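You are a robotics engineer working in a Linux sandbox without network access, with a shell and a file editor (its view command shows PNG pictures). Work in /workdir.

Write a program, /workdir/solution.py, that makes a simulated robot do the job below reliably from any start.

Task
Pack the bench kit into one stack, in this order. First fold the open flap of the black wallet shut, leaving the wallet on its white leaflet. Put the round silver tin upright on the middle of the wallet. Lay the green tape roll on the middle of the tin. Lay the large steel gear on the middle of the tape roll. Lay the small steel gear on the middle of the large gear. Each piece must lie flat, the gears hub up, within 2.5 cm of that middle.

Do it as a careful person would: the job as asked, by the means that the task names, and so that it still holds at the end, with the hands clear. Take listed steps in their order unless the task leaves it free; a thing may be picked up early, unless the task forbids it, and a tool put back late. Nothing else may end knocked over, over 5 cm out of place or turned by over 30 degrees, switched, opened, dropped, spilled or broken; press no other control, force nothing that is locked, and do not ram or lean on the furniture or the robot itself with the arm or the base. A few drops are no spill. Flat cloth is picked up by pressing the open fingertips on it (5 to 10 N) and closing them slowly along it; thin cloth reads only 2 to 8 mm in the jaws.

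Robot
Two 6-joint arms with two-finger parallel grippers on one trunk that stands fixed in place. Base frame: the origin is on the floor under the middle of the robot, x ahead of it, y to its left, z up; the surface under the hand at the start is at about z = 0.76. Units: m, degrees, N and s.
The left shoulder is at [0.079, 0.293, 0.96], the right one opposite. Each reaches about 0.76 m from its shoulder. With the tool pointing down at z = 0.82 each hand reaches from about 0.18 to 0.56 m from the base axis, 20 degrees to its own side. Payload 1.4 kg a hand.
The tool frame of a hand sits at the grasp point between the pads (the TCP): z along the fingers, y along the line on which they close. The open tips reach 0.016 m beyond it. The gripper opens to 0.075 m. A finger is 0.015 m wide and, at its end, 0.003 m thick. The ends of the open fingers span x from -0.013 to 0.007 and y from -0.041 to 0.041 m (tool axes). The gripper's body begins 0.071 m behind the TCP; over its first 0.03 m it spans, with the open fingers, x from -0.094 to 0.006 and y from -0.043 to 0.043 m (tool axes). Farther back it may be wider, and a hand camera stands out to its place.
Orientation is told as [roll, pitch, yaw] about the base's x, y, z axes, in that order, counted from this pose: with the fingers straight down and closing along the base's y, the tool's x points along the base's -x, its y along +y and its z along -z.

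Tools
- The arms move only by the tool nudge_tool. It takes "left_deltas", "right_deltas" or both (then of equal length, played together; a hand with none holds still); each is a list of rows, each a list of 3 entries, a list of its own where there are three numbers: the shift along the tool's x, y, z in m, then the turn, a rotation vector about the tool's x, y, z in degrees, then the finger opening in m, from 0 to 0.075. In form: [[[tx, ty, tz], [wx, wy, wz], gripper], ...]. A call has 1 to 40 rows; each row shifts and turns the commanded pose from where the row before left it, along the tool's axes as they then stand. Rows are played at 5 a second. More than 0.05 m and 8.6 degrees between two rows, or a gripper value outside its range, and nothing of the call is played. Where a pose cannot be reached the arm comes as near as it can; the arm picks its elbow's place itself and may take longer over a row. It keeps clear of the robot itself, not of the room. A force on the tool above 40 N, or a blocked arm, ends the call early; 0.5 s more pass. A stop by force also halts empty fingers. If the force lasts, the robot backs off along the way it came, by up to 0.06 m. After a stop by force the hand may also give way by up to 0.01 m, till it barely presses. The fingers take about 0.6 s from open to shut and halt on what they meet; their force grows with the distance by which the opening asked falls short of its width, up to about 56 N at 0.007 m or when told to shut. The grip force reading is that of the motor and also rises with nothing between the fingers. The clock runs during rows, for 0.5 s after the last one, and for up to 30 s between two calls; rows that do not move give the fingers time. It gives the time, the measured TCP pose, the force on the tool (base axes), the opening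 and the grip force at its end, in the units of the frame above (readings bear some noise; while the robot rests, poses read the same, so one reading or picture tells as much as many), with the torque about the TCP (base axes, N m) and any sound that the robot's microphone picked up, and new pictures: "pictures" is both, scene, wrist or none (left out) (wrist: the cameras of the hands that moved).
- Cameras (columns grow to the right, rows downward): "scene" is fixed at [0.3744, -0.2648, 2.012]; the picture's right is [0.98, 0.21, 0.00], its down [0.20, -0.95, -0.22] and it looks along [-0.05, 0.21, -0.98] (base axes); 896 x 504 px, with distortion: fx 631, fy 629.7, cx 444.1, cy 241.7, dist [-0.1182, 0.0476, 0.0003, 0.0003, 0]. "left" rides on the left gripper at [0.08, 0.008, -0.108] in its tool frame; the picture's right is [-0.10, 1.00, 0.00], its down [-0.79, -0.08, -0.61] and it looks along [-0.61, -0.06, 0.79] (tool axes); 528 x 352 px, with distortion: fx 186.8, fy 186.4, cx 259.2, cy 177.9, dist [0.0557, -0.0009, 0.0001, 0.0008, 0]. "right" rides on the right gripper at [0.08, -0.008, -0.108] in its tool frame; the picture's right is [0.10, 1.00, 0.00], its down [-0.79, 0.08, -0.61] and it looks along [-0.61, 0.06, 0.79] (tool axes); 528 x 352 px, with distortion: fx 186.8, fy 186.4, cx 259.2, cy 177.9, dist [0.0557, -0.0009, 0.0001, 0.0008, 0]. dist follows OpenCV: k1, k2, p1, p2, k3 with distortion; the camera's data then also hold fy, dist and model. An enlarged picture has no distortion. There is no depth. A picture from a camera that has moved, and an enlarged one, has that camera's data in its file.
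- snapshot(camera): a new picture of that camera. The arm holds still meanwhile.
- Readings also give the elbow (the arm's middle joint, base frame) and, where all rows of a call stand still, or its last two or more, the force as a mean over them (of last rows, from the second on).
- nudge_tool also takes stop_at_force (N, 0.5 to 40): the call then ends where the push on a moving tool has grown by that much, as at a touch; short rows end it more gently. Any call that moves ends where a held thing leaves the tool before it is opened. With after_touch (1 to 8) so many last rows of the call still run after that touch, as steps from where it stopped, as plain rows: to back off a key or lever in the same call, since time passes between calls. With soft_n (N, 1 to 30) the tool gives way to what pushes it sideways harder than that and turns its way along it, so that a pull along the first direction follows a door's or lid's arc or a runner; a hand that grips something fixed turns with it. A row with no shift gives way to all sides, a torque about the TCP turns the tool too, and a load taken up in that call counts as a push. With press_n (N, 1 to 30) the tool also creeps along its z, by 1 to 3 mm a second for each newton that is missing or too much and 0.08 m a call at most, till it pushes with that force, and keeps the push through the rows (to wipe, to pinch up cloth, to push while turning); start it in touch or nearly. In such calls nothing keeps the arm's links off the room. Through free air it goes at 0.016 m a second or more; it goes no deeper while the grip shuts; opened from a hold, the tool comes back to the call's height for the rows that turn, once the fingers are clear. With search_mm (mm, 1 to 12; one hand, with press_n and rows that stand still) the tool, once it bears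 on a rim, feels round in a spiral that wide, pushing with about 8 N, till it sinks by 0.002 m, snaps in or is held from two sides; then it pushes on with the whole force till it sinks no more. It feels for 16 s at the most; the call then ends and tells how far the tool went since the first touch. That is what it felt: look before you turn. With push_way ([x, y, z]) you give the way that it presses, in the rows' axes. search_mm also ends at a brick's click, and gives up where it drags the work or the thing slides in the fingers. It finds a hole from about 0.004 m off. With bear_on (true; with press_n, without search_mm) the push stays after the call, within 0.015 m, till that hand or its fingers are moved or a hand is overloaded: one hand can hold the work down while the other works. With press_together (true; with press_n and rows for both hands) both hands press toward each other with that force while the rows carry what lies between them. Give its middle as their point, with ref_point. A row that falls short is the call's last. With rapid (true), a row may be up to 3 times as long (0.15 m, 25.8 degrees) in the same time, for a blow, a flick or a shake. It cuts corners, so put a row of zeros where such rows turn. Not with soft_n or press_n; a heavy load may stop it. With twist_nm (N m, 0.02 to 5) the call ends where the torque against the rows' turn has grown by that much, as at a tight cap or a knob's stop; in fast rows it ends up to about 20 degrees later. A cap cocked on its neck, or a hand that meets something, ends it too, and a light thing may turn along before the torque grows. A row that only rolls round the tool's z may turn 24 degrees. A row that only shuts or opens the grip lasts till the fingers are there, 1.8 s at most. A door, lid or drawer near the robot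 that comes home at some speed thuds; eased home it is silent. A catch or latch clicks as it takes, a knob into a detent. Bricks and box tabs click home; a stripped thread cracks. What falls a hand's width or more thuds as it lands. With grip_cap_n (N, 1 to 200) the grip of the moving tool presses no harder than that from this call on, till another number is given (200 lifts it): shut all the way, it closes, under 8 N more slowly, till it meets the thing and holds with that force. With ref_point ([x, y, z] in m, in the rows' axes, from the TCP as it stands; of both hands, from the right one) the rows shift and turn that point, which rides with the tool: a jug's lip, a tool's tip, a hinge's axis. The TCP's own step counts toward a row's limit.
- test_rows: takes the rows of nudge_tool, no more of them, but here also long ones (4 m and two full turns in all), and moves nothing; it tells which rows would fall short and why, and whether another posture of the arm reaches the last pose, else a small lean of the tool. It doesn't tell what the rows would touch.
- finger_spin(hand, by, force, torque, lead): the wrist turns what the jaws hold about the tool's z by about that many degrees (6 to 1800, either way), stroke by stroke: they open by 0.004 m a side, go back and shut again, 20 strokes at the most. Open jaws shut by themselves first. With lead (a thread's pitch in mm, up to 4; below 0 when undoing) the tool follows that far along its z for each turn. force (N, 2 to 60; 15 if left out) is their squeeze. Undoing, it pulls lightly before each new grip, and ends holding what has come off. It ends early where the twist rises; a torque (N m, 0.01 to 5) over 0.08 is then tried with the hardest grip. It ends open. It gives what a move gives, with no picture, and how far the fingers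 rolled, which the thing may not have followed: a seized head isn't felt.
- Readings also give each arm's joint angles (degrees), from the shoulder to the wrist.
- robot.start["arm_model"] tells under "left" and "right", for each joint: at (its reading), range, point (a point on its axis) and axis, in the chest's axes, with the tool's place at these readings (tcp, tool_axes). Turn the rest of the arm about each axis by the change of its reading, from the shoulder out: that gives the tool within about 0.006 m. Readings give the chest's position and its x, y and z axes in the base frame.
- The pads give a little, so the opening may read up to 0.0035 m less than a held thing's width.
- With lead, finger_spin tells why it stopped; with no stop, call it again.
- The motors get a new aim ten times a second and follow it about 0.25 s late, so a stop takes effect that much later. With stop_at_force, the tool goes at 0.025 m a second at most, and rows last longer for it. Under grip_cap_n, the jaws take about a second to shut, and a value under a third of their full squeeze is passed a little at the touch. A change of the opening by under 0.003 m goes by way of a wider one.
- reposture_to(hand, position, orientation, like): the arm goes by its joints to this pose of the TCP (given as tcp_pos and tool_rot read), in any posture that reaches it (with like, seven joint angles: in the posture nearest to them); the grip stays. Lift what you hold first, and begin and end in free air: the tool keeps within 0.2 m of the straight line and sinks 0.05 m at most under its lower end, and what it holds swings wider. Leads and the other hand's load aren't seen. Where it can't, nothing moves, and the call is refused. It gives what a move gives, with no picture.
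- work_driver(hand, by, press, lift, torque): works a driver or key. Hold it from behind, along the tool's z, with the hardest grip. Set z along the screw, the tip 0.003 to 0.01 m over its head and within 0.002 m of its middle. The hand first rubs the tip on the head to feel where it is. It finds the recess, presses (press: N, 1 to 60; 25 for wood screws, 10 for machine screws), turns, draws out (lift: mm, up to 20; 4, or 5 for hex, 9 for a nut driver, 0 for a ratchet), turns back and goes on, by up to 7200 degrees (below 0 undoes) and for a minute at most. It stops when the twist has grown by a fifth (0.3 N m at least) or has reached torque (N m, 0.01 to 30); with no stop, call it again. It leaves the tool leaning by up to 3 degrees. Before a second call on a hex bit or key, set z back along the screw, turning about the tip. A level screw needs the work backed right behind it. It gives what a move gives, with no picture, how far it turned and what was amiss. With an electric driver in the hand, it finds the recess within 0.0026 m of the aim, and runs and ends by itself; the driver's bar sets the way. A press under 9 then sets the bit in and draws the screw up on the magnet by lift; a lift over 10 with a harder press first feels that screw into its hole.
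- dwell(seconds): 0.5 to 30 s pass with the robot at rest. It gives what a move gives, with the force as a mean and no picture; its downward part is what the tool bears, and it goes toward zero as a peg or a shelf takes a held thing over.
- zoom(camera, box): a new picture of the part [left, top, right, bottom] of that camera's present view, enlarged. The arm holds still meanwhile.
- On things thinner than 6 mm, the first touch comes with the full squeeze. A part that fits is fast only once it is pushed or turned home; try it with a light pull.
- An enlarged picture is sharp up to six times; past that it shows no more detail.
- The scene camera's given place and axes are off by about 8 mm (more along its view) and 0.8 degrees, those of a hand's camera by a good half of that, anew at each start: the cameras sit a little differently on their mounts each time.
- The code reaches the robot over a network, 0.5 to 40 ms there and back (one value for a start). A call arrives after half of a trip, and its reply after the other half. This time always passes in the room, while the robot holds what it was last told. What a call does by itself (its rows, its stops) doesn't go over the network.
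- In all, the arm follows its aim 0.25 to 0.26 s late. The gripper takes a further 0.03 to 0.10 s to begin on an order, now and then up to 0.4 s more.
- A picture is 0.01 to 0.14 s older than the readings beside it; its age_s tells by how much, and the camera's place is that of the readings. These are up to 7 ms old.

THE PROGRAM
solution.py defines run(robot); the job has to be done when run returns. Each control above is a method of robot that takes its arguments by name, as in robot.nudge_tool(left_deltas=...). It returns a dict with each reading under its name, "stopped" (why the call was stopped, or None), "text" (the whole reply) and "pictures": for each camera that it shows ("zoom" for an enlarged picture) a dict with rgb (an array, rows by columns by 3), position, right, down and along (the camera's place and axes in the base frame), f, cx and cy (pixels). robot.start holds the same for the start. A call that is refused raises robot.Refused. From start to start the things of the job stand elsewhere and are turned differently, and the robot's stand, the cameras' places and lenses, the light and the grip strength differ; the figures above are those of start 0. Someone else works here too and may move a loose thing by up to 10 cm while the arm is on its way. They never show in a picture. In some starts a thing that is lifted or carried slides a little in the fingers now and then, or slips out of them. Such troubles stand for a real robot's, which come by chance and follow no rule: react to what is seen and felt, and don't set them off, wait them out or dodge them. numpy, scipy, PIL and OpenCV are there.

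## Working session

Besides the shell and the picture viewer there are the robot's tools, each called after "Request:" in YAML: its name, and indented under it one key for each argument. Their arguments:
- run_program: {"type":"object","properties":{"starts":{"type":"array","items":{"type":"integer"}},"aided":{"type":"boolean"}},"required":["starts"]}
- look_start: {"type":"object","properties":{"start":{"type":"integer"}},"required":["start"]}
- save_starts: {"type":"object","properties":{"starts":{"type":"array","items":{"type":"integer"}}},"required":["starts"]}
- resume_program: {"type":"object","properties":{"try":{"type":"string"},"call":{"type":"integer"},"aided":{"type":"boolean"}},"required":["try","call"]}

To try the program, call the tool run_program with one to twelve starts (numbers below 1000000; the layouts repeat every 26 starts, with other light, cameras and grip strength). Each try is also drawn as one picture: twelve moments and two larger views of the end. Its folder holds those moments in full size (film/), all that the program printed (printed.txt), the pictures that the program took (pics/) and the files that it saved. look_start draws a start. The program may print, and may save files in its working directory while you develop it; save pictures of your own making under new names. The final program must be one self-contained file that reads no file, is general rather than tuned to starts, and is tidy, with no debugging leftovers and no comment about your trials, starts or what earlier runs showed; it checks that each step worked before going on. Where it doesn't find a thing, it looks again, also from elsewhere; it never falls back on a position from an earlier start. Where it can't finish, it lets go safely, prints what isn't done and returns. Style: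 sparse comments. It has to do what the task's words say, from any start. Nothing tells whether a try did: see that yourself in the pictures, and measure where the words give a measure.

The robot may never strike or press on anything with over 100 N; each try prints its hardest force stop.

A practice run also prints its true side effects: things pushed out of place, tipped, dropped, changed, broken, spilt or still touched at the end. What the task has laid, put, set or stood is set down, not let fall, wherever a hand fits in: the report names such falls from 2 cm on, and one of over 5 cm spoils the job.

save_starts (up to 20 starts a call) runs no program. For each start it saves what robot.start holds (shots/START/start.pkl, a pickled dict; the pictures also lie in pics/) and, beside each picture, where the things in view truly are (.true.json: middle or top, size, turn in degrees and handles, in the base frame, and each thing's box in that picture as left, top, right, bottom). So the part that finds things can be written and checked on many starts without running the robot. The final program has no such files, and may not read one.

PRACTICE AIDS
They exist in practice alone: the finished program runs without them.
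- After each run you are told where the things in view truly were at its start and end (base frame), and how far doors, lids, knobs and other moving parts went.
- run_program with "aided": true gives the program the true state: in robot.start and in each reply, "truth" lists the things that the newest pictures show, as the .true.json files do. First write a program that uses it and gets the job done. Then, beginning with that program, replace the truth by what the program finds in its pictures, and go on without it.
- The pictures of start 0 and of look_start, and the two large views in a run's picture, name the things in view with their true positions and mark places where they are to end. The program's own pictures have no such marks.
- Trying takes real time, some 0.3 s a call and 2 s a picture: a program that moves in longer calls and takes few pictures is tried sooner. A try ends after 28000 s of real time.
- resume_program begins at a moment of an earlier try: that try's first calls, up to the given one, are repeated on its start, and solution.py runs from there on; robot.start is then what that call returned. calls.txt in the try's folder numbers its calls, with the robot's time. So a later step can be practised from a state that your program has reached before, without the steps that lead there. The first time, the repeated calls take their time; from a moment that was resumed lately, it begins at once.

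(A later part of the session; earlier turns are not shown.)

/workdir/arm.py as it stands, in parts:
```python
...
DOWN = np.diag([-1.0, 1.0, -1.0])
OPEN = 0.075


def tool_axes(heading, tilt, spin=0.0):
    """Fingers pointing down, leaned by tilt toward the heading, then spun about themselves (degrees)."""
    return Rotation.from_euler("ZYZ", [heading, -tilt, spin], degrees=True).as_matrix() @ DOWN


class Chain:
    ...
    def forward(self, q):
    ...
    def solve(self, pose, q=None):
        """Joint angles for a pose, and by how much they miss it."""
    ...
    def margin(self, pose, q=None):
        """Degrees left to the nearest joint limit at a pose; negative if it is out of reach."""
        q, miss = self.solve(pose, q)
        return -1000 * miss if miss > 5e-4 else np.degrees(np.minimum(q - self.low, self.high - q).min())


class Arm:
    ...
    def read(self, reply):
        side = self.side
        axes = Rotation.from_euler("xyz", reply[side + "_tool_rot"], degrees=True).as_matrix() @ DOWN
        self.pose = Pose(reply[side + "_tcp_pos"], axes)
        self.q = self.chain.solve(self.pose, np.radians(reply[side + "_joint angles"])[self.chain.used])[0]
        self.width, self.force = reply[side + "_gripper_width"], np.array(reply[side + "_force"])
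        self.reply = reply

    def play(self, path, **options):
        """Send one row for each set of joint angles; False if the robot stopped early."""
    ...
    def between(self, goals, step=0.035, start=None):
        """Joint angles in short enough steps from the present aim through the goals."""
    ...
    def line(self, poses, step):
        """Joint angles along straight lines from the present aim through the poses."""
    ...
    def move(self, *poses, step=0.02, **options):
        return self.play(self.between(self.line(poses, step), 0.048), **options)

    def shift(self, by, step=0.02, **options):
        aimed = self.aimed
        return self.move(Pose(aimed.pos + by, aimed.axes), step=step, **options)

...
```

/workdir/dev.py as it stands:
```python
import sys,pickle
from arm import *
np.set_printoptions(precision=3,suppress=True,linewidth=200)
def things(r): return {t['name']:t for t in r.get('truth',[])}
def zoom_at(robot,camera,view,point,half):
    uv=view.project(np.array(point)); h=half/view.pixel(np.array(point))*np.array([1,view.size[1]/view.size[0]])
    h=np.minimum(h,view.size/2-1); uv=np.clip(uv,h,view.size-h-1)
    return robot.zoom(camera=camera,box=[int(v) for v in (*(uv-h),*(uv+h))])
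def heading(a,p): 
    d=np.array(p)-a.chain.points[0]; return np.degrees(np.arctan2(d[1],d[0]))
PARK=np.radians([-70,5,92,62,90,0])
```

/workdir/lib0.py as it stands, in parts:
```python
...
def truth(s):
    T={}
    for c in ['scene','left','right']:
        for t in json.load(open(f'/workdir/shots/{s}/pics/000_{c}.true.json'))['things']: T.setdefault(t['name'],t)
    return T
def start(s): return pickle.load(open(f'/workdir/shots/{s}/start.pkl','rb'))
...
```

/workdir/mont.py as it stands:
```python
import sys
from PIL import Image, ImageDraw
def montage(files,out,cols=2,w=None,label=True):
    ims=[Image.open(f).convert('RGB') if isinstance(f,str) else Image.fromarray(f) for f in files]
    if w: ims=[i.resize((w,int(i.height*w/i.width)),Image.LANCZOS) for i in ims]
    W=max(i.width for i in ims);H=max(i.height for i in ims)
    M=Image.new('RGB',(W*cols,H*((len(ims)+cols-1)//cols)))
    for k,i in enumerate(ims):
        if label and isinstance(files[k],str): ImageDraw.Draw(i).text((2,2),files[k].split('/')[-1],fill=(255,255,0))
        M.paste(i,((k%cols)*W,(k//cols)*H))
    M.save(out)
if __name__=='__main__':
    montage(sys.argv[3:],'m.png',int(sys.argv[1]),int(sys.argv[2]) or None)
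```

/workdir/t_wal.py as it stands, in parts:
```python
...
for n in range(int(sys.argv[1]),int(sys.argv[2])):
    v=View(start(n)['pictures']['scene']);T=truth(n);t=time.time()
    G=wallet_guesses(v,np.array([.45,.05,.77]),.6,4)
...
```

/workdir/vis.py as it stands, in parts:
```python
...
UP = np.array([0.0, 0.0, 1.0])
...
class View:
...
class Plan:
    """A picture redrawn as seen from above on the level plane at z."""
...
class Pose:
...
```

View /workdir/start0/pics/000_scene.png

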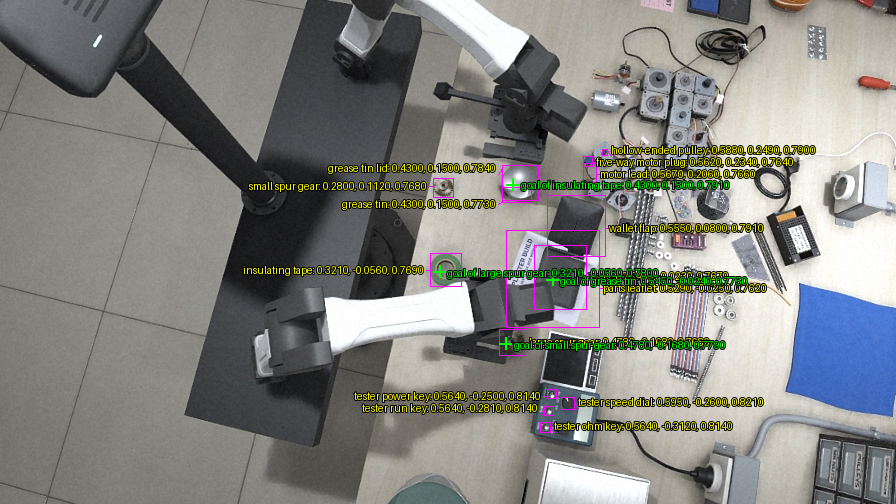

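```bash
cd /workdir && cat > t_tab.py <<'E'
from lib0 import *
for n in range(26):
    T=truth(n);s=start(n)
    f=lambda k:'(%.2f,%.2f)'%tuple(T[k]['centre'][:2]) if k in T else 'none'
    print(n,'wal',f('wallet'),'yaw',T['wallet']['yaw'],'ang',T['wallet flap']['now'],'leaf',f('parts leaflet'),'tin',f('grease tin'),'tape',f('insulating tape'),'L',f('large spur gear'),'S',f('small spur gear'),np.round(s['chest position'],3))
E
python3 t_tab.py; ls runs
```

```text
0 wal (0.55,-0.02) yaw 85.0 ang 149.8 leaf (0.53,-0.03) tin (0.43,0.15) tape (0.32,-0.06) L (0.48,-0.17) S (0.28,0.11) [-0.    0.    0.96]
1 wal (0.66,0.01) yaw -82.0 ang 150.3 leaf (0.67,0.02) tin (0.53,0.15) tape (0.45,-0.03) L (0.57,-0.21) S (0.45,0.18) [0.   0.   0.96]
2 wal (0.51,-0.01) yaw -59.0 ang 149.2 leaf (0.52,-0.00) tin (0.43,0.15) tape (0.32,-0.05) L (0.39,-0.15) S (0.33,0.15) [-0.    0.    0.96]
3 wal (0.60,-0.04) yaw -78.0 ang 149.6 leaf (0.62,-0.03) tin (0.48,0.15) tape (0.40,-0.17) L (0.54,-0.27) S (0.46,0.02) [ 0.   -0.    0.96]
4 wal (0.43,-0.11) yaw 144.0 ang 149.6 leaf (0.43,-0.12) tin (0.48,0.10) tape (0.41,-0.35) L (0.55,-0.26) S (0.34,0.04) [-0.    0.    0.96]
5 wal (0.58,-0.08) yaw -23.0 ang 149.8 leaf (0.59,-0.06) tin (0.53,0.10) tape (0.46,-0.08) L (0.51,-0.23) S (0.38,-0.01) [0.   0.   0.96]
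6 wal (0.44,0.44) yaw 69.0 ang 150.0 leaf none tin (0.27,0.48) tape (0.57,0.14) L (0.49,0.17) S (0.30,0.25) [ 0.   -0.    0.96]
7 wal (0.60,-0.03) yaw 62.0 ang 150.5 leaf (0.58,-0.02) tin (0.48,0.15) tape (0.48,-0.11) L (0.50,-0.19) S (0.46,0.06) [-0.   -0.    0.96]
8 wal (0.48,-0.09) yaw -81.0 ang 148.6 leaf (0.49,-0.08) tin (0.43,0.15) tape (0.36,-0.22) L (0.37,-0.13) S (0.35,0.08) [-0.    0.    0.96]
9 wal (0.63,-0.07) yaw -71.0 ang 125.6 leaf (0.64,-0.07) tin (0.48,0.10) tape (0.42,-0.07) L (0.50,-0.22) S (0.33,-0.01) [-0.   -0.    0.96]
10 wal (0.54,-0.04) yaw -168.0 ang 150.0 leaf (0.55,-0.05) tin (0.43,0.15) tape (0.31,-0.29) L (0.45,-0.15) S (0.40,0.06) [0.   0.   0.96]
11 wal (0.54,0.04) yaw 66.0 ang 149.2 leaf (0.52,0.05) tin (0.48,0.20) tape (0.40,-0.16) L (0.53,-0.28) S (0.35,-0.03) [-0.   -0.    0.96]
12 wal (0.48,0.01) yaw -43.0 ang 149.2 leaf (0.48,0.02) tin (0.43,0.20) tape (0.31,-0.06) L (0.49,-0.28) S (0.34,0.21) [0.   0.   0.96]
13 wal (0.55,-0.03) yaw 92.0 ang 150.2 leaf none tin (0.43,0.10) tape (0.50,-0.26) L (0.46,-0.37) S (0.43,-0.09) [ 0.   -0.    0.96]
14 wal (0.54,-0.09) yaw 40.0 ang 149.7 leaf (0.53,-0.08) tin (0.48,0.10) tape (0.51,-0.34) L (0.43,-0.24) S (0.35,-0.12) [0.   0.   0.96]
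15 wal (0.60,-0.00) yaw 76.0 ang 150.6 leaf (0.59,-0.00) tin (0.48,0.20) tape (0.39,-0.20) L (0.51,-0.23) S (0.43,0.01) [ 0.   -0.    0.96]
16 wal (0.56,0.03) yaw -58.0 ang 149.8 leaf none tin (0.43,0.20) tape (0.31,-0.04) L (0.41,-0.21) S (0.40,-0.04) [-0.   -0.    0.96]
17 wal (0.60,0.08) yaw 0.0 ang 149.2 leaf (0.60,0.10) tin (0.48,0.20) tape (0.42,-0.01) L (0.47,-0.21) S (0.49,0.08) [-0.    0.    0.96]
18 wal (0.57,0.00) yaw -89.0 ang 150.9 leaf (0.59,0.01) tin (0.43,0.10) tape (0.32,-0.26) L (0.45,-0.12) S (0.33,-0.12) [ 0.   -0.    0.96]
19 wal (0.59,0.07) yaw 13.0 ang 150.4 leaf (0.58,0.08) tin (0.48,0.20) tape (0.45,-0.25) L (0.54,-0.17) S (0.46,0.01) [-0.    0.    0.96]
20 wal (0.61,0.04) yaw -23.0 ang 149.7 leaf (0.61,0.05) tin (0.48,0.20) tape (0.38,-0.12) L (0.53,-0.23) S (0.46,-0.03) [-0.    0.    0.96]
21 wal (0.60,-0.08) yaw 27.0 ang 149.2 leaf (0.59,-0.07) tin (0.48,0.10) tape (0.47,-0.14) L (0.41,-0.27) S (0.39,0.05) [-0.    0.    0.96]
22 wal (0.47,-0.04) yaw -78.0 ang 149.2 leaf (0.49,-0.04) tin (0.43,0.15) tape (0.42,-0.28) L (0.39,-0.18) S (0.35,-0.04) [ 0.   -0.    0.96]
23 wal (0.51,-0.01) yaw 11.0 ang 149.7 leaf (0.51,0.00) tin (0.48,0.15) tape (0.40,-0.20) L (0.49,-0.25) S (0.35,0.17) [ 0.   -0.    0.96]
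24 wal (0.59,-0.04) yaw 141.0 ang 149.2 leaf (0.59,-0.06) tin (0.48,0.10) tape (0.43,-0.29) L (0.52,-0.25) S (0.41,-0.07) [-0.   -0.    0.96]
25 wal (0.60,0.05) yaw -107.0 ang 150.5 leaf (0.62,0.04) tin (0.48,0.15) tape (0.46,-0.23) L (0.48,-0.06) S (0.33,0.06) [-0.    0.    0.96]
003_start0
004_start0
005_start0
005_start1
005_start3
006_start0
006_start1
006_start3
007_start22
008_start22
009_start0
010_start0
011_start0
012_start0
013_start0
014_start0
014_start10
014_start23
014_start6
015_start6
```

```bash
cd /workdir && cat > t_crop.py <<'E'
from vis import *
from lib0 import start,truth
from mont import montage
ims=[]
for n in range(26):
    v=View(start(n)['pictures']['scene']);T=truth(n)
    c=np.array(T['wallet flap']['pivot']);p=Plan(v,c,.19,.0015)
    im=np.ascontiguousarray(p.rgb.transpose(1,0,2)[::-1,::-1]);cv2.putText(im,str(n),(2,14),0,.5,(255,0,0),2);ims.append(im)
montage(ims,'m.png',7)
E
python3 t_crop.py
```

```text
(no output)
```

View /workdir/m.png

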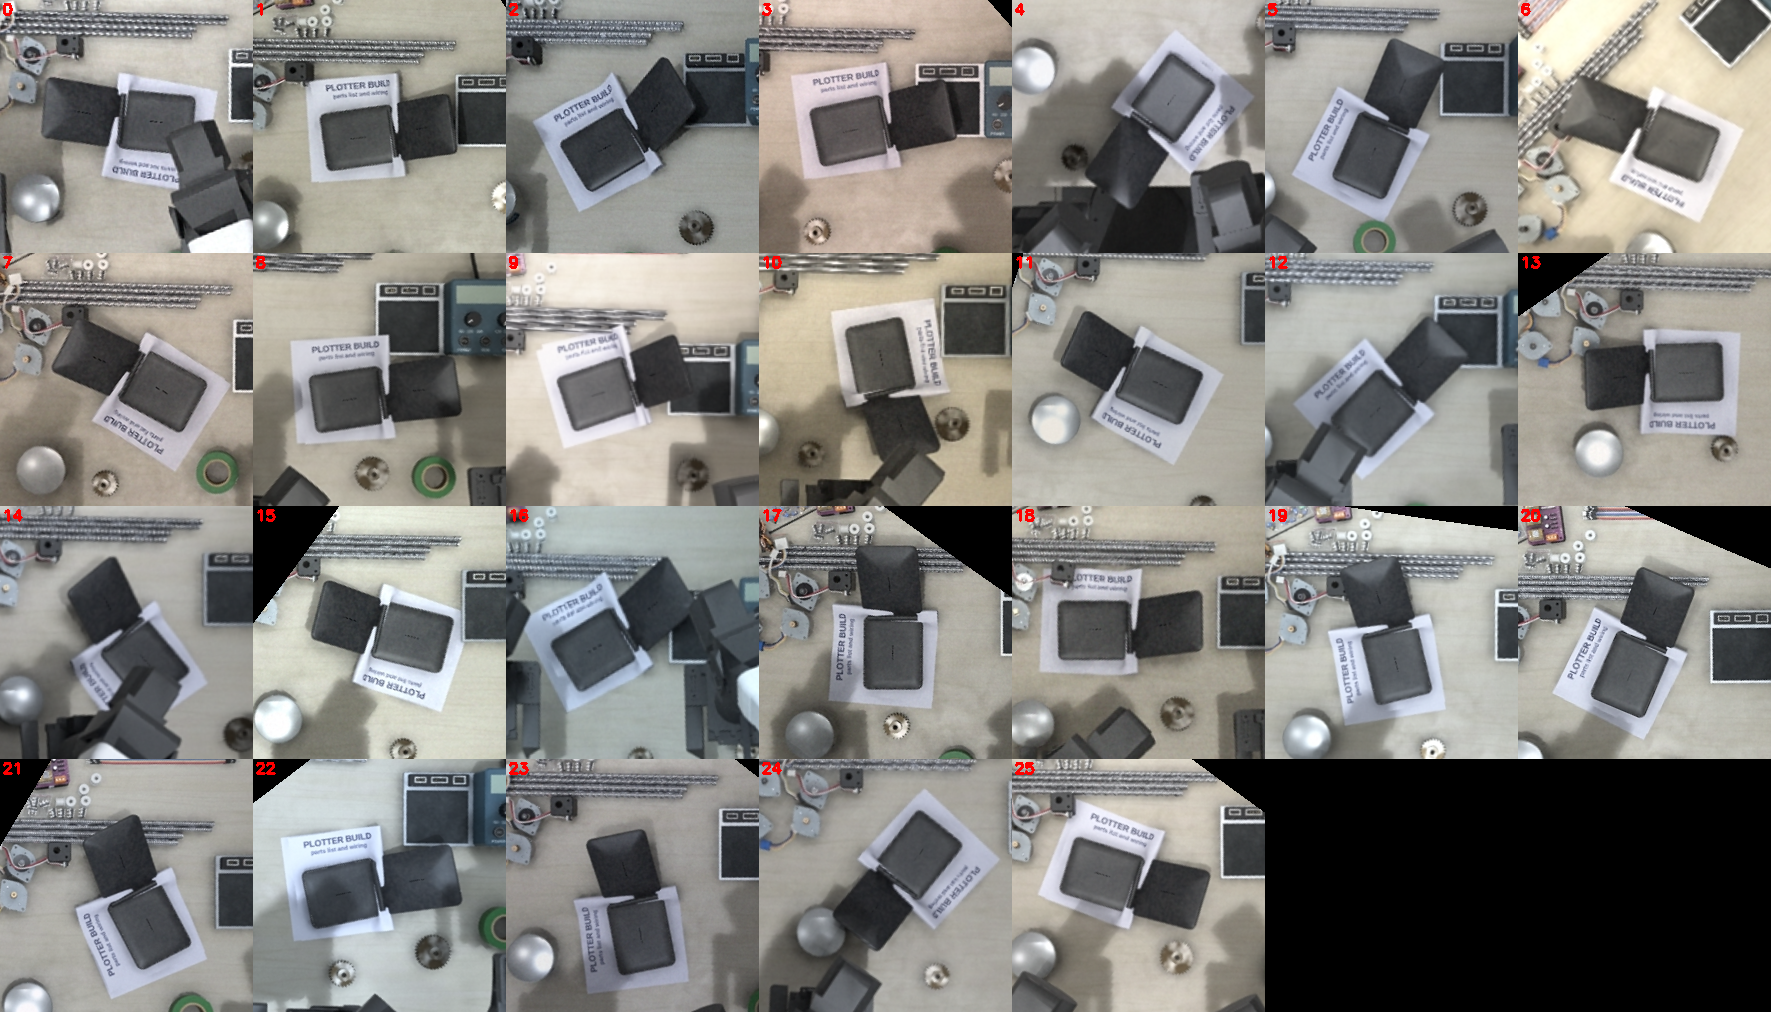

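```bash
cd /workdir
python3 - <<'E'
import re
s=open('arm.py').read()
s=s.replace('OPEN = 0.075\n','OPEN = 0.075\nCLEAR = 0.95\nPARK = np.radians([-70, 5, 92, 62, 90, 0])\n')
s+='''
    def heading(self, point):
        way = point - self.chain.points[0]
        return np.degrees(np.arctan2(way[1], way[0]))

    def rise(self):
        aimed = self.aimed
        if aimed.pos[2] < CLEAR - 0.02:
            self.shift((CLEAR - aimed.pos[2]) * UP)

    def swing(self, q):
        """Go to joint angles high above the bench, drawn in if the way round is long."""
        wide = abs(q[0] - self.aim[0]) > 0.7
        return self.play(self.between([np.r_[a[0], PARK[1:]] for a in (self.aim, q) if wide] + [q]))

    def park(self):
        if np.abs(self.q - PARK).max() > 0.1:
            self.rise()
            self.swing(PARK)

    def travel(self, pose):
        self.rise()
        above = Pose([*pose.pos[:2], max(pose.pos[2], CLEAR)], pose.axes)
        return self.swing(self.chain.solve(above)[0]) and self.move(pose)

    def upright(self, points, turned=0.0, least=15):
        """The least forward lean with which the tool comfortably reaches all points, or None."""
        for tilt in range(least, 56, 4):
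            poses = [Pose(p, tool_axes(self.heading(p) + turned, tilt)) for p in points]
            if all(self.chain.margin(pose) > 9 for pose in poses):
                return tilt
'''
open('arm.py','w').write(s)
E
sed -i '/^PARK=/d' dev.py
cat > solution.py <<'E'
import sys; sys.path.insert(0,'/workdir')
from dev import *
def run(robot):
    sys.stdout=open('log.txt','w')
    A=[Arm(robot,'left'),Arm(robot,'right')];D={}
    for a in A: a.park()
    r=robot.snapshot(camera='scene');sv=View(r['pictures']['scene']);T=things(r);D['scene']=r['pictures']['scene'];D['T']=T
    D['tiles']=[zoom_at(robot,'scene',sv,[.48,y,.77],.33)['pictures']['zoom'] for y in (-.36,-.09,.18,.45)]
    c=np.array(T['wallet flap']['pivot']);D['zoom']=zoom_at(robot,'scene',sv,c,.25)['pictures']['zoom'];D['wrist']=[]
    for a in A:
        p=c+[0,0,.14];t=a.upright([p]);print(a.side,t)
        if t is None: continue
        a.travel(Pose(p,tool_axes(a.heading(p),t)));print(a.pose.pos-p)
        r=robot.snapshot(camera=a.side);v=View(r['pictures'][a.side])
        z=zoom_at(robot,a.side,v,a.pose.pos,.07)['pictures']['zoom']
        D['wrist'].append((a.side,a.pose.pos,a.pose.axes,a.width,r['pictures'][a.side],z))
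        a.park()
    pickle.dump(D,open('data.pkl','wb'))
    sys.stdout.close(); sys.stdout=sys.__stdout__
E
```

```text
(no output)
```

Request:
run_program:
  starts: [3,4,6,9,12,17,24]
  aided: true

```text
start 3: the program ran to its end; ended at 42 s after 20 calls; force stops 0; side effects: none; picture: runs/016_start3/film.png
truly, at the start (base frame, m): wallet flap middle [0.626, -0.137, 0.792], turned to 149.6 degrees (shut 0.0, open 175.0); grease tin middle [0.48, 0.15, 0.773], turned -90.0 degrees; wallet middle [0.605, -0.036, 0.767], turned -78.0 degrees; insulating tape middle [0.401, -0.175, 0.769], turned -116.0 degrees; grease tin lid middle [0.48, 0.15, 0.784], turned -90.0 degrees; large spur gear middle [0.538, -0.272, 0.768], turned -172.0 degrees; small spur gear middle [0.455, 0.016, 0.768], turned -171.0 degrees; motor lead middle [0.617, 0.206, 0.766]; pinion middle [0.643, 0.171, 0.79], turned to -0.0 degrees (shut 0.0, open 360.0); five-way motor plug middle [0.612, 0.234, 0.764], turned -13.0 degrees; brass-pinion round stepper motor middle [0.642, 0.172, 0.771], turned -146.0 degrees; parts leaflet middle [0.619, -0.03, 0.762], its own corners [[0.532, 0.036, 0.76], [0.533, 0.024, 0.761], [0.686, 0.046, 0.763], [0.687, 0.056, 0.76]], 52% lying open; hollow-ended pulley middle [0.638, 0.249, 0.79], turned to 0.0 degrees (shut 0.0, open 360.0); tester power key middle [0.614, -0.25, 0.814], slid to -0.0 (shut 0.0, open 0.002); tester run key middle [0.614, -0.281, 0.814], slid to -0.0 (shut 0.0, open 0.002); ferrite-lead round stepper motor middle [0.64, 0.249, 0.77], turned -91.0 degrees
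truly, at the end (base frame, m): wallet flap middle [0.634, -0.145, 0.789], turned to 149.7 degrees (shut 0.0, open 175.0); grease tin middle [0.48, 0.15, 0.773], turned -90.0 degrees; wallet middle [0.605, -0.044, 0.769], turned -74.0 degrees; insulating tape middle [0.401, -0.175, 0.769], turned -116.0 degrees; grease tin lid middle [0.48, 0.15, 0.784], turned -90.0 degrees; large spur gear middle [0.538, -0.272, 0.768], turned -172.0 degrees; small spur gear middle [0.455, 0.016, 0.768], turned -171.0 degrees; measuring jug middle [0.44, -0.53, 0.858], turned -90.0 degrees
truly, parts that move: wallet flap turns from 0 (shut) to 175 (open) degrees: 149.6 at the start, 149.6 to 149.7 on the way, 149.7 at the end; pinion turns from 0 (shut) to 360 (open) degrees: -0 at the start, -0 to -0 on the way, -0 at the end; hollow-ended pulley turns from 0 (shut) to 360 (open) degrees: 0 at the start, 0 to 0 on the way, 0 at the end; tester power key slides from 0 (shut) to 2 (open) mm: -0 at the start, -0 to -0 on the way, -0 at the end; tester run key slides from 0 (shut) to 2 (open) mm: -0 at the start, -0 to -0 on the way, -0 at the end; tester ohm key slides from 0 (shut) to 2 (open) mm: -0 at the start, -0 to -0 on the way, -0 at the end; tester speed dial turns from 0 (shut) to 120 (open) degrees: 0 at the start, 0 to 0 on the way, 0 at the end; tester direction knob turns from 0 (shut) to 60 (open) degrees: 0 at the start, 0 to 0 on the way, 0 at the end

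start 4: the program ran to its end; ended at 37 s after 20 calls; force stops 0; side effects: none; picture: runs/016_start4/film.png
truly, at the start (base frame, m): wallet flap middle [0.35, -0.045, 0.791], turned to 149.6 degrees (shut 0.0, open 175.0); grease tin middle [0.48, 0.1, 0.773], turned -90.0 degrees; wallet middle [0.434, -0.106, 0.767], turned 144.0 degrees; insulating tape middle [0.409, -0.352, 0.769], turned 40.0 degrees; grease tin lid middle [0.48, 0.1, 0.784], turned -90.0 degrees; large spur gear middle [0.546, -0.258, 0.768], turned -49.0 degrees; small spur gear middle [0.345, 0.041, 0.768], turned 30.0 degrees; parts leaflet middle [0.427, -0.12, 0.762], its own corners [[0.536, -0.111, 0.76], [0.528, -0.103, 0.761], [0.428, -0.222, 0.763], [0.435, -0.23, 0.76]], 52% lying open; tester power key middle [0.614, -0.3, 0.814], slid to -0.0 (shut 0.0, open 0.002); tester run key middle [0.614, -0.331, 0.814], slid to -0.0 (shut 0.0, open 0.002); tester ohm key middle [0.614, -0.362, 0.814], slid to -0.0 (shut 0.0, open 0.002); tester speed dial middle [0.645, -0.31, 0.821], turned to 0.0 degrees (shut 0.0, open 120.0); tester direction knob middle [0.645, -0.358, 0.821], turned to 0.0 degrees (shut 0.0, open 60.0); measuring jug middle [0.44, -0.58, 0.858], turned -90.0 degrees; stepper tester middle [0.65, -0.28, 0.786], turned -90.0 degrees; motor lead middle [0.617, 0.156, 0.766]
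truly, at the end (base frame, m): wallet flap middle [0.35, -0.045, 0.791], turned to 149.6 degrees (shut 0.0, open 175.0); grease tin middle [0.48, 0.1, 0.773], turned -90.0 degrees; wallet middle [0.434, -0.106, 0.767], turned 144.0 degrees; insulating tape middle [0.409, -0.352, 0.769], turned 40.0 degrees; grease tin lid middle [0.48, 0.1, 0.784], turned -90.0 degrees; large spur gear middle [0.546, -0.258, 0.768], turned -49.0 degrees; small spur gear middle [0.345, 0.041, 0.768], turned 30.0 degrees; measuring jug middle [0.44, -0.58, 0.858], turned -90.0 degrees; vice screw bar middle [0.225, 0.99, 0.806], turned to 0.0 degrees (shut 0.0, open 200.0); vice jaw middle [0.3, 0.99, 0.83], slid to 0.0 (shut 0.0, open 0.08)
truly, parts that move: wallet flap turns from 0 (shut) to 175 (open) degrees: 149.6 at the start, 149.6 to 149.6 on the way, 149.6 at the end; tester power key slides from 0 (shut) to 2 (open) mm: -0 at the start, -0 to -0 on the way, -0 at the end; tester run key slides from 0 (shut) to 2 (open) mm: -0 at the start, -0 to -0 on the way, -0 at the end; tester ohm key slides from 0 (shut) to 2 (open) mm: -0 at the start, -0 to -0 on the way, -0 at the end; tester speed dial turns from 0 (shut) to 120 (open) degrees: 0 at the start, 0 to 0 on the way, 0 at the end; tester direction knob turns from 0 (shut) to 60 (open) degrees: 0 at the start, 0 to 0 on the way, 0 at the end; vice screw bar turns from 0 (shut) to 200 (open) degrees: 0 at the start, 0 to 0 on the way, 0 at the end; vice jaw slides from 0 (shut) to 80 (open) mm: 0 at the start, 0 to 0 on the way, 0 at the end

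start 6: the program ran to its end; ended at 18 s after 14 calls; force stops 0; side effects: none; picture: runs/016_start6/film.png
truly, at the start (base frame, m): wallet flap middle [0.475, 0.541, 0.791], turned to 150.0 degrees (shut 0.0, open 175.0); grease tin middle [0.269, 0.481, 0.773], turned -45.0 degrees; wallet middle [0.437, 0.444, 0.767], turned 69.0 degrees; insulating tape middle [0.574, 0.136, 0.769], turned 38.0 degrees; grease tin lid middle [0.269, 0.481, 0.784], turned -45.0 degrees; large spur gear middle [0.488, 0.167, 0.768], turned 68.0 degrees; small spur gear middle [0.305, 0.249, 0.768], turned -149.0 degrees; five-way motor plug middle [0.302, 0.633, 0.764], turned 32.0 degrees; motor lead middle [0.326, 0.617, 0.766]; ferrite-lead round stepper motor middle [0.312, 0.664, 0.77], turned -46.0 degrees; brushed motor middle [0.215, 0.737, 0.779], turned 136.0 degrees; pinion middle [0.369, 0.611, 0.79], turned to -0.0 degrees (shut 0.0, open 360.0); brass-pinion round stepper motor middle [0.368, 0.612, 0.771], turned -101.0 degrees; motor lead middle [0.329, 0.69, 0.771]; phase wire middle [0.168, 0.776, 0.767]; motor lead middle [0.299, 0.741, 0.771]
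truly, at the end (base frame, m): wallet flap middle [0.475, 0.541, 0.791], turned to 150.0 degrees (shut 0.0, open 175.0); grease tin middle [0.269, 0.481, 0.773], turned -45.0 degrees; wallet middle [0.437, 0.444, 0.767], turned 69.0 degrees; insulating tape middle [0.574, 0.136, 0.769], turned 38.0 degrees; grease tin lid middle [0.269, 0.481, 0.784], turned -45.0 degrees; large spur gear middle [0.488, 0.167, 0.768], turned 68.0 degrees; small spur gear middle [0.305, 0.249, 0.768], turned -149.0 degrees; brushed motor middle [0.215, 0.737, 0.779], turned 136.0 degrees; five-way motor plug middle [0.302, 0.633, 0.764], turned 32.0 degrees; ferrite-lead round stepper motor middle [0.312, 0.664, 0.77], turned -46.0 degrees; motor lead middle [0.326, 0.617, 0.766]; pinion middle [0.369, 0.611, 0.79], turned to -0.0 degrees (shut 0.0, open 360.0); motor lead middle [0.329, 0.69, 0.771]; motor lead middle [0.299, 0.741, 0.771]; brass gear middle [0.283, 0.813, 0.818], turned to 0.0 degrees (shut 0.0, open 360.0); brushless motor middle [0.193, 0.804, 0.775], turned -138.0 degrees
truly, parts that move: wallet flap turns from 0 (shut) to 175 (open) degrees: 150 at the start, 150 to 150 on the way, 150 at the end; pinion turns from 0 (shut) to 360 (open) degrees: -0 at the start, -0 to -0 on the way, -0 at the end; hollow-ended pulley turns from 0 (shut) to 360 (open) degrees: 0 at the start, 0 to 0 on the way, 0 at the end; pinion turns from 0 (shut) to 360 (open) degrees: -0 at the start, -0 to -0 on the way, -0 at the end; pinion turns from 0 (shut) to 360 (open) degrees: -0 at the start, -0 to -0 on the way, -0 at the end; brass gear turns from 0 (shut) to 360 (open) degrees: 0 at the start, 0 to 0 on the way, 0 at the end

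start 9: the program ran to its end; ended at 24 s after 14 calls; force stops 0; side effects: none; picture: runs/016_start9/film.png
truly, at the start (base frame, m): wallet flap middle [0.655, -0.16, 0.813], turned to 125.6 degrees (shut 0.0, open 175.0); grease tin middle [0.48, 0.1, 0.773], turned -90.0 degrees; wallet middle [0.627, -0.075, 0.766], turned -71.0 degrees; insulating tape middle [0.419, -0.073, 0.769], turned 20.0 degrees; grease tin lid middle [0.48, 0.1, 0.784], turned -90.0 degrees; large spur gear middle [0.504, -0.22, 0.768], turned -103.0 degrees; small spur gear middle [0.329, -0.01, 0.768], turned -76.0 degrees; tester power key middle [0.614, -0.3, 0.814], slid to -0.0 (shut 0.0, open 0.002); tester run key middle [0.614, -0.331, 0.814], slid to -0.0 (shut 0.0, open 0.002); tester ohm key middle [0.614, -0.362, 0.814], slid to -0.0 (shut 0.0, open 0.002); tester speed dial middle [0.645, -0.31, 0.821], turned to 0.0 degrees (shut 0.0, open 120.0); tester direction knob middle [0.645, -0.358, 0.821], turned to 0.0 degrees (shut 0.0, open 60.0); stepper tester middle [0.65, -0.28, 0.786], turned -90.0 degrees; parts leaflet middle [0.64, -0.072, 0.763], its own corners [[0.543, -0.023, 0.76], [0.551, -0.023, 0.76], [0.703, 0.012, 0.761], [0.693, 0.021, 0.76]], 50% lying open; motor lead middle [0.617, 0.156, 0.766]; pinion middle [0.643, 0.121, 0.79], turned to -0.0 degrees (shut 0.0, open 360.0)
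truly, at the end (base frame, m): wallet flap middle [0.655, -0.16, 0.813], turned to 125.6 degrees (shut 0.0, open 175.0); grease tin middle [0.48, 0.1, 0.773], turned -90.0 degrees; wallet middle [0.627, -0.075, 0.766], turned -71.0 degrees; insulating tape middle [0.419, -0.073, 0.769], turned 20.0 degrees; grease tin lid middle [0.48, 0.1, 0.784], turned -90.0 degrees; large spur gear middle [0.504, -0.22, 0.768], turned -103.0 degrees; small spur gear middle [0.329, -0.01, 0.768], turned -76.0 degrees; measuring jug middle [0.44, -0.58, 0.858], turned -90.0 degrees; vice screw bar middle [0.225, 0.99, 0.806], turned to 0.0 degrees (shut 0.0, open 200.0); vice jaw middle [0.3, 0.99, 0.83], slid to 0.0 (shut 0.0, open 0.08)
truly, parts that move: wallet flap turns from 0 (shut) to 175 (open) degrees: 125.6 at the start, 125.6 to 125.6 on the way, 125.6 at the end; tester power key slides from 0 (shut) to 2 (open) mm: -0 at the start, -0 to -0 on the way, -0 at the end; tester run key slides from 0 (shut) to 2 (open) mm: -0 at the start, -0 to -0 on the way, -0 at the end; tester ohm key slides from 0 (shut) to 2 (open) mm: -0 at the start, -0 to -0 on the way, -0 at the end; tester speed dial turns from 0 (shut) to 120 (open) degrees: 0 at the start, 0 to 0 on the way, 0 at the end; tester direction knob turns from 0 (shut) to 60 (open) degrees: 0 at the start, 0 to 0 on the way, 0 at the end; pinion turns from 0 (shut) to 360 (open) degrees: -0 at the start, -0 to -0 on the way, -0 at the end; vice screw bar turns from 0 (shut) to 200 (open) degrees: 0 at the start, 0 to 0 on the way, 0 at the end

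start 12: the program ran to its end; ended at 39 s after 20 calls; force stops 1, the hardest at 40 N; side effects: none; picture: runs/016_start12/film.png
truly, at the start (base frame, m): wallet flap middle [0.551, -0.061, 0.792], turned to 149.2 degrees (shut 0.0, open 175.0); grease tin middle [0.43, 0.2, 0.773], turned -90.0 degrees; wallet middle [0.476, 0.01, 0.767], turned -43.0 degrees; insulating tape middle [0.309, -0.055, 0.769], turned -5.0 degrees; grease tin lid middle [0.43, 0.2, 0.784], turned -90.0 degrees; large spur gear middle [0.49, -0.277, 0.768], turned -141.0 degrees; small spur gear middle [0.34, 0.207, 0.768], turned -162.0 degrees; tester power key middle [0.564, -0.2, 0.814], slid to -0.0 (shut 0.0, open 0.002); tester run key middle [0.564, -0.231, 0.814], slid to -0.0 (shut 0.0, open 0.002); tester ohm key middle [0.564, -0.262, 0.814], slid to -0.0 (shut 0.0, open 0.002); tester speed dial middle [0.595, -0.21, 0.821], turned to 0.0 degrees (shut 0.0, open 120.0); tester direction knob middle [0.595, -0.258, 0.821], turned to 0.0 degrees (shut 0.0, open 60.0); measuring jug middle [0.39, -0.48, 0.858], turned -90.0 degrees; stepper tester middle [0.6, -0.18, 0.786], turned -90.0 degrees; parts leaflet middle [0.484, 0.023, 0.762], its own corners [[0.375, 0.028, 0.76], [0.382, 0.018, 0.761], [0.496, 0.124, 0.763], [0.49, 0.133, 0.76]], 52% lying open; pinion middle [0.593, 0.221, 0.79], turned to -0.0 degrees (shut 0.0, open 360.0)
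truly, at the end (base frame, m): wallet flap middle [0.551, -0.059, 0.794], turned to 148.5 degrees (shut 0.0, open 175.0); wallet middle [0.476, 0.011, 0.767], turned -43.0 degrees; insulating tape middle [0.309, -0.055, 0.769], turned -5.0 degrees; grease tin lid middle [0.43, 0.2, 0.784], turned -90.0 degrees; large spur gear middle [0.49, -0.277, 0.768], turned -141.0 degrees; small spur gear middle [0.34, 0.207, 0.768], turned -162.0 degrees; measuring jug middle [0.39, -0.48, 0.858], turned -90.0 degrees; ultrasonic bath timer knob middle [0.545, -0.474, 0.792], turned to 0.0 degrees (shut 0.0, open 270.0)
truly, parts that move: wallet flap turns from 0 (shut) to 175 (open) degrees: 149.2 at the start, 148.3 to 149.2 on the way, 148.5 at the end; tester power key slides from 0 (shut) to 2 (open) mm: -0 at the start, -0 to -0 on the way, -0 at the end; tester run key slides from 0 (shut) to 2 (open) mm: -0 at the start, -0 to -0 on the way, -0 at the end; tester ohm key slides from 0 (shut) to 2 (open) mm: -0 at the start, -0 to -0 on the way, -0 at the end; tester speed dial turns from 0 (shut) to 120 (open) degrees: 0 at the start, 0 to 0 on the way, 0 at the end; tester direction knob turns from 0 (shut) to 60 (open) degrees: 0 at the start, 0 to 0 on the way, 0 at the end; pinion turns from 0 (shut) to 360 (open) degrees: -0 at the start, -0 to -0 on the way, -0 at the end; ultrasonic bath timer knob turns from 0 (shut) to 270 (open) degrees: 0 at the start, 0 to 0 on the way, 0 at the end

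start 17: the program ran to its end; ended at 25 s after 14 calls; force stops 0; side effects: none; picture: runs/016_start17/film.png
truly, at the start (base frame, m): wallet flap middle [0.704, 0.08, 0.792], turned to 149.2 degrees (shut 0.0, open 175.0); grease tin middle [0.48, 0.2, 0.773], turned -90.0 degrees; wallet middle [0.601, 0.08, 0.767], turned 0.0 degrees; insulating tape middle [0.424, -0.013, 0.769], turned -135.0 degrees; grease tin lid middle [0.48, 0.2, 0.784], turned -90.0 degrees; large spur gear middle [0.465, -0.206, 0.768], turned -170.0 degrees; small spur gear middle [0.49, 0.076, 0.768], turned 28.0 degrees; parts leaflet middle [0.598, 0.095, 0.762], its own corners [[0.515, 0.024, 0.76], [0.527, 0.022, 0.761], [0.538, 0.177, 0.763], [0.528, 0.18, 0.76]], 52% lying open; motor lead middle [0.617, 0.256, 0.766]; pinion middle [0.643, 0.221, 0.79], turned to -0.0 degrees (shut 0.0, open 360.0); five-way motor plug middle [0.612, 0.284, 0.764], turned -13.0 degrees; brass-pinion round stepper motor middle [0.642, 0.223, 0.771], turned -146.0 degrees; tester power key middle [0.614, -0.2, 0.814], slid to -0.0 (shut 0.0, open 0.002); hollow-ended pulley middle [0.638, 0.299, 0.79], turned to 0.0 degrees (shut 0.0, open 360.0); tester run key middle [0.614, -0.231, 0.814], slid to -0.0 (shut 0.0, open 0.002); ferrite-lead round stepper motor middle [0.64, 0.299, 0.77], turned -91.0 degrees
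truly, at the end (base frame, m): wallet flap middle [0.704, 0.08, 0.792], turned to 149.2 degrees (shut 0.0, open 175.0); grease tin middle [0.48, 0.2, 0.773], turned -90.0 degrees; wallet middle [0.601, 0.08, 0.767], turned 0.0 degrees; insulating tape middle [0.424, -0.013, 0.769], turned -135.0 degrees; grease tin lid middle [0.48, 0.2, 0.784], turned -90.0 degrees; large spur gear middle [0.465, -0.206, 0.768], turned -170.0 degrees; small spur gear middle [0.49, 0.076, 0.768], turned 28.0 degrees; measuring jug middle [0.44, -0.48, 0.858], turned -90.0 degrees
truly, parts that move: wallet flap turns from 0 (shut) to 175 (open) degrees: 149.2 at the start, 149.2 to 149.2 on the way, 149.2 at the end; pinion turns from 0 (shut) to 360 (open) degrees: -0 at the start, -0 to -0 on the way, -0 at the end; tester power key slides from 0 (shut) to 2 (open) mm: -0 at the start, -0 to -0 on the way, -0 at the end; hollow-ended pulley turns from 0 (shut) to 360 (open) degrees: 0 at the start, 0 to 0 on the way, 0 at the end; tester run key slides from 0 (shut) to 2 (open) mm: -0 at the start, -0 to -0 on the way, -0 at the end; tester ohm key slides from 0 (shut) to 2 (open) mm: -0 at the start, -0 to -0 on the way, -0 at the end; tester speed dial turns from 0 (shut) to 120 (open) degrees: 0 at the start, 0 to 0 on the way, 0 at the end; tester direction knob turns from 0 (shut) to 60 (open) degrees: 0 at the start, 0 to 0 on the way, 0 at the end

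start 24: the program ran to its end; ended at 38 s after 20 calls; force stops 0; side effects: none; picture: runs/016_start24/film.png
truly, at the start (base frame, m): wallet flap middle [0.514, 0.02, 0.792], turned to 149.2 degrees (shut 0.0, open 175.0); grease tin middle [0.48, 0.1, 0.773], turned -90.0 degrees; wallet middle [0.594, -0.045, 0.767], turned 141.0 degrees; insulating tape middle [0.426, -0.286, 0.769], turned 102.0 degrees; grease tin lid middle [0.48, 0.1, 0.784], turned -90.0 degrees; large spur gear middle [0.516, -0.252, 0.768], turned -78.0 degrees; small spur gear middle [0.413, -0.072, 0.768], turned -142.0 degrees; motor lead middle [0.617, 0.156, 0.766]; five-way motor plug middle [0.612, 0.184, 0.764], turned -13.0 degrees; parts leaflet middle [0.587, -0.059, 0.762], its own corners [[0.696, -0.056, 0.76], [0.688, -0.047, 0.761], [0.582, -0.16, 0.763], [0.588, -0.169, 0.76]], 52% lying open; tester power key middle [0.614, -0.3, 0.814], slid to -0.0 (shut 0.0, open 0.002); pinion middle [0.643, 0.121, 0.79], turned to -0.0 degrees (shut 0.0, open 360.0); tester run key middle [0.614, -0.331, 0.814], slid to -0.0 (shut 0.0, open 0.002); brass-pinion round stepper motor middle [0.642, 0.122, 0.771], turned -146.0 degrees; hollow-ended pulley middle [0.638, 0.199, 0.79], turned to 0.0 degrees (shut 0.0, open 360.0); tester ohm key middle [0.614, -0.362, 0.814], slid to -0.0 (shut 0.0, open 0.002)
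truly, at the end (base frame, m): wallet flap middle [0.514, 0.02, 0.792], turned to 149.2 degrees (shut 0.0, open 175.0); wallet middle [0.594, -0.045, 0.767], turned 141.0 degrees; insulating tape middle [0.426, -0.286, 0.769], turned 102.0 degrees; grease tin lid middle [0.48, 0.1, 0.784], turned -90.0 degrees; large spur gear middle [0.516, -0.252, 0.768], turned -78.0 degrees; small spur gear middle [0.413, -0.072, 0.768], turned -142.0 degrees; measuring jug middle [0.44, -0.58, 0.858], turned -90.0 degrees
truly, parts that move: wallet flap turns from 0 (shut) to 175 (open) degrees: 149.2 at the start, 149.2 to 149.2 on the way, 149.2 at the end; tester power key slides from 0 (shut) to 2 (open) mm: -0 at the start, -0 to -0 on the way, -0 at the end; pinion turns from 0 (shut) to 360 (open) degrees: -0 at the start, -0 to -0 on the way, -0 at the end; tester run key slides from 0 (shut) to 2 (open) mm: -0 at the start, -0 to -0 on the way, -0 at the end; hollow-ended pulley turns from 0 (shut) to 360 (open) degrees: 0 at the start, 0 to 0 on the way, 0 at the end; tester ohm key slides from 0 (shut) to 2 (open) mm: -0 at the start, -0 to -0 on the way, -0 at the end; tester speed dial turns from 0 (shut) to 120 (open) degrees: 0 at the start, 0 to 0 on the way, 0 at the end; tester direction knob turns from 0 (shut) to 60 (open) degrees: 0 at the start, 0 to 0 on the way, 0 at the end
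```

```bash
cd /workdir; cat runs/016_start12/log.txt runs/016_start3/log.txt; cut -c1-230 runs/016_start12/calls.txt; for s in 6 9 17; do cat runs/016_start$s/log.txt; done
```

```text
left 27
[-0.052  0.04  -0.123]
right 19
[-0.003  0.001  0.002]
left 55
[-0.     0.001 -0.016]
right 35
[-0.055 -0.021 -0.114]
1 5.2 s nudge_tool
2 9.7 s nudge_tool
3 9.7 s snapshot
4 9.7 s zoom
5 9.8 s zoom
6 9.8 s zoom
7 9.8 s zoom
8 9.9 s zoom
9 16.0 s nudge_tool
10 17.5 s nudge_tool
11 17.5 s snapshot
12 17.5 s zoom
13 19.9 s nudge_tool
14 25.6 s nudge_tool
15 31.4 s nudge_tool
16 32.3 s nudge_tool
17 32.3 s snapshot
18 32.4 s zoom
19 33.6 s nudge_tool
20 39.4 s nudge_tool
left 15
[0.    0.001 0.006]
right None
left None
right 39
[-0.002 -0.002 -0.014]
left 43
[ 0.001  0.    -0.004]
right None
```

View /workdir/runs/016_start12/film.png

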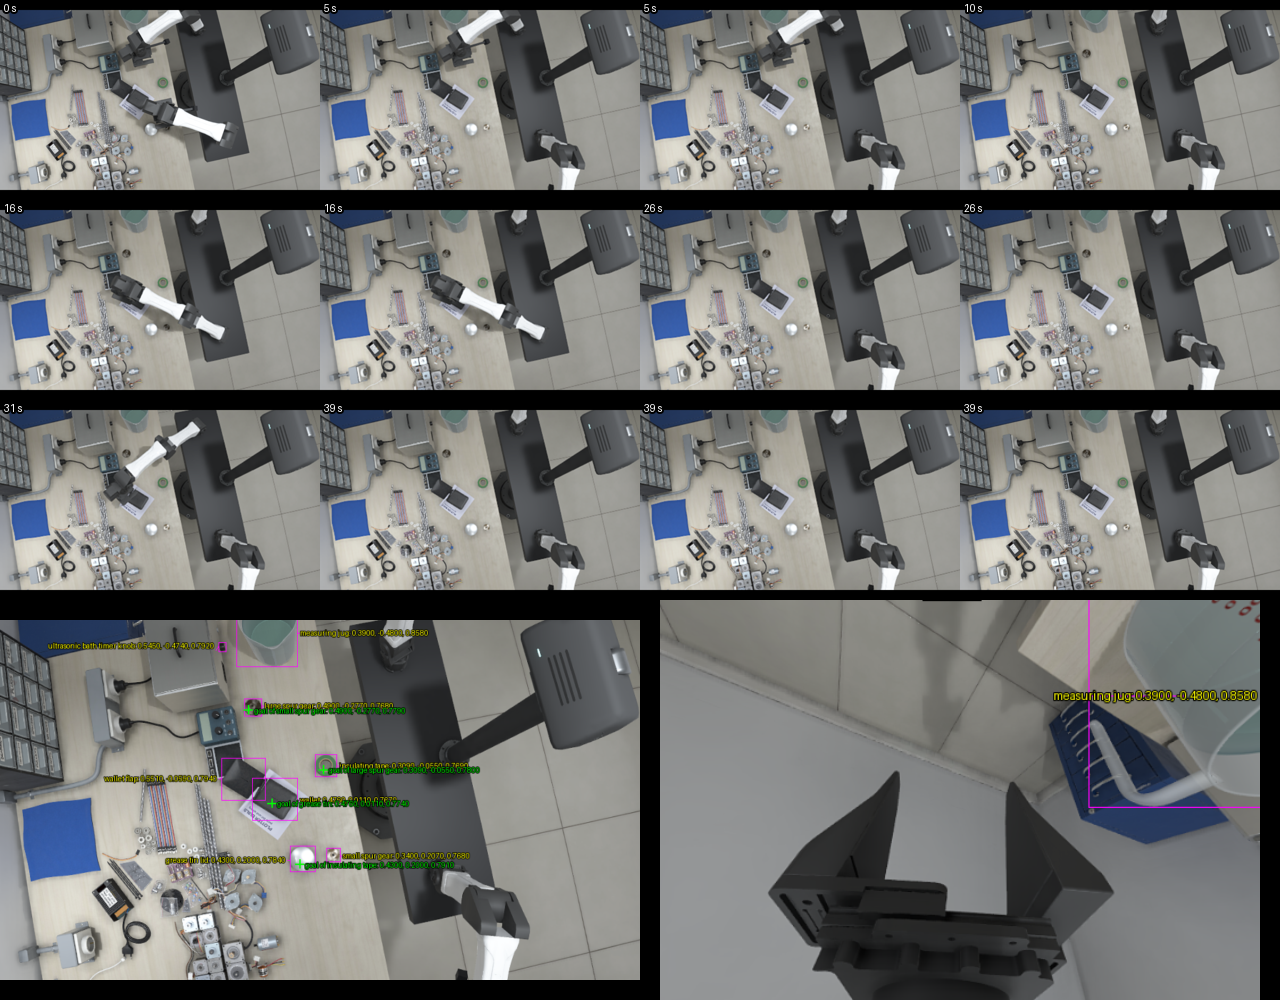

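```bash
cd /workdir && cat > t_q.py <<'E'
from dev import *
from lib0 import start,truth
class R: pass
r=R();r.start=start(12);a=Arm(r,'left');T=truth(12)
p=np.array(T['wallet flap']['pivot'])+[0,0,.14];ax=tool_axes(a.heading(p),27)
for z in (p[2],.93,.95):
    q,m=a.chain.solve(Pose([*p[:2],z],ax));print(z,np.degrees(q),m)
a.aim=q
for k in a.between(a.line([Pose(p,ax)],.02),.048): print(np.degrees(k),a.chain.forward(k)[0].pos)
print(np.degrees(a.chain.low),np.degrees(a.chain.high));print(a.chain.points,a.chain.axes,np.degrees(a.chain.zero))
E
python3 t_q.py
```

```text
0.91 [35.71  56.997 37.573 58.434 90.003  0.   ] 7.031504631802363e-07
0.93 [35.71  60.06  27.037 65.906 90.003  0.   ] 8.00715931830409e-07
0.95 [35.71  73.814  2.    84.004 90.003  0.   ] 0.005621737820685206
[35.71  76.322  2.    85.13  90.003  0.   ] [ 0.491 -0.01   0.888]
[35.71  78.83   2.    86.257 90.003  0.   ] [ 0.484 -0.005  0.865]
[35.71  83.726  2.    86.475 90.003  0.   ] [0.475 0.002 0.823]
[35.71  88.623  2.    86.693 90.003  0.   ] [0.463 0.01  0.782]
[35.71  93.519  2.    86.91  90.003  0.   ] [0.449 0.02  0.742]
[35.71  98.415  2.    87.128 90.003  0.   ] [0.432 0.033 0.704]
[ 35.71  103.311   2.     87.346  90.003   0.   ] [0.412 0.047 0.668]
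[ 35.71  108.208   2.     87.564  90.003   0.   ] [0.39  0.063 0.634]
[ 35.71  113.104   2.     87.782  90.003   0.   ] [0.365 0.081 0.603]
[ 35.71  118.      2.     88.     90.003   0.   ] [0.339 0.1   0.574]
[-148.  -88.    2.  -88.    2. -118.] [173. 118. 175.  88. 178. 118.]
[[0.06  0.3   0.919]
 [0.077 0.29  0.96 ]
 [0.135 0.256 1.215]
 [0.351 0.129 1.242]
 [0.385 0.109 1.168]
 [0.352 0.129 1.133]] [[ 0.     0.    -1.   ]
 [ 0.507  0.862  0.   ]
 [ 0.507  0.862  0.   ]
 [ 0.507  0.862  0.   ]
 [ 0.862 -0.507  0.001]
 [-0.004 -0.004  1.   ]] [30.47 14.71 82.95 82.27 90.32 30.22]
```

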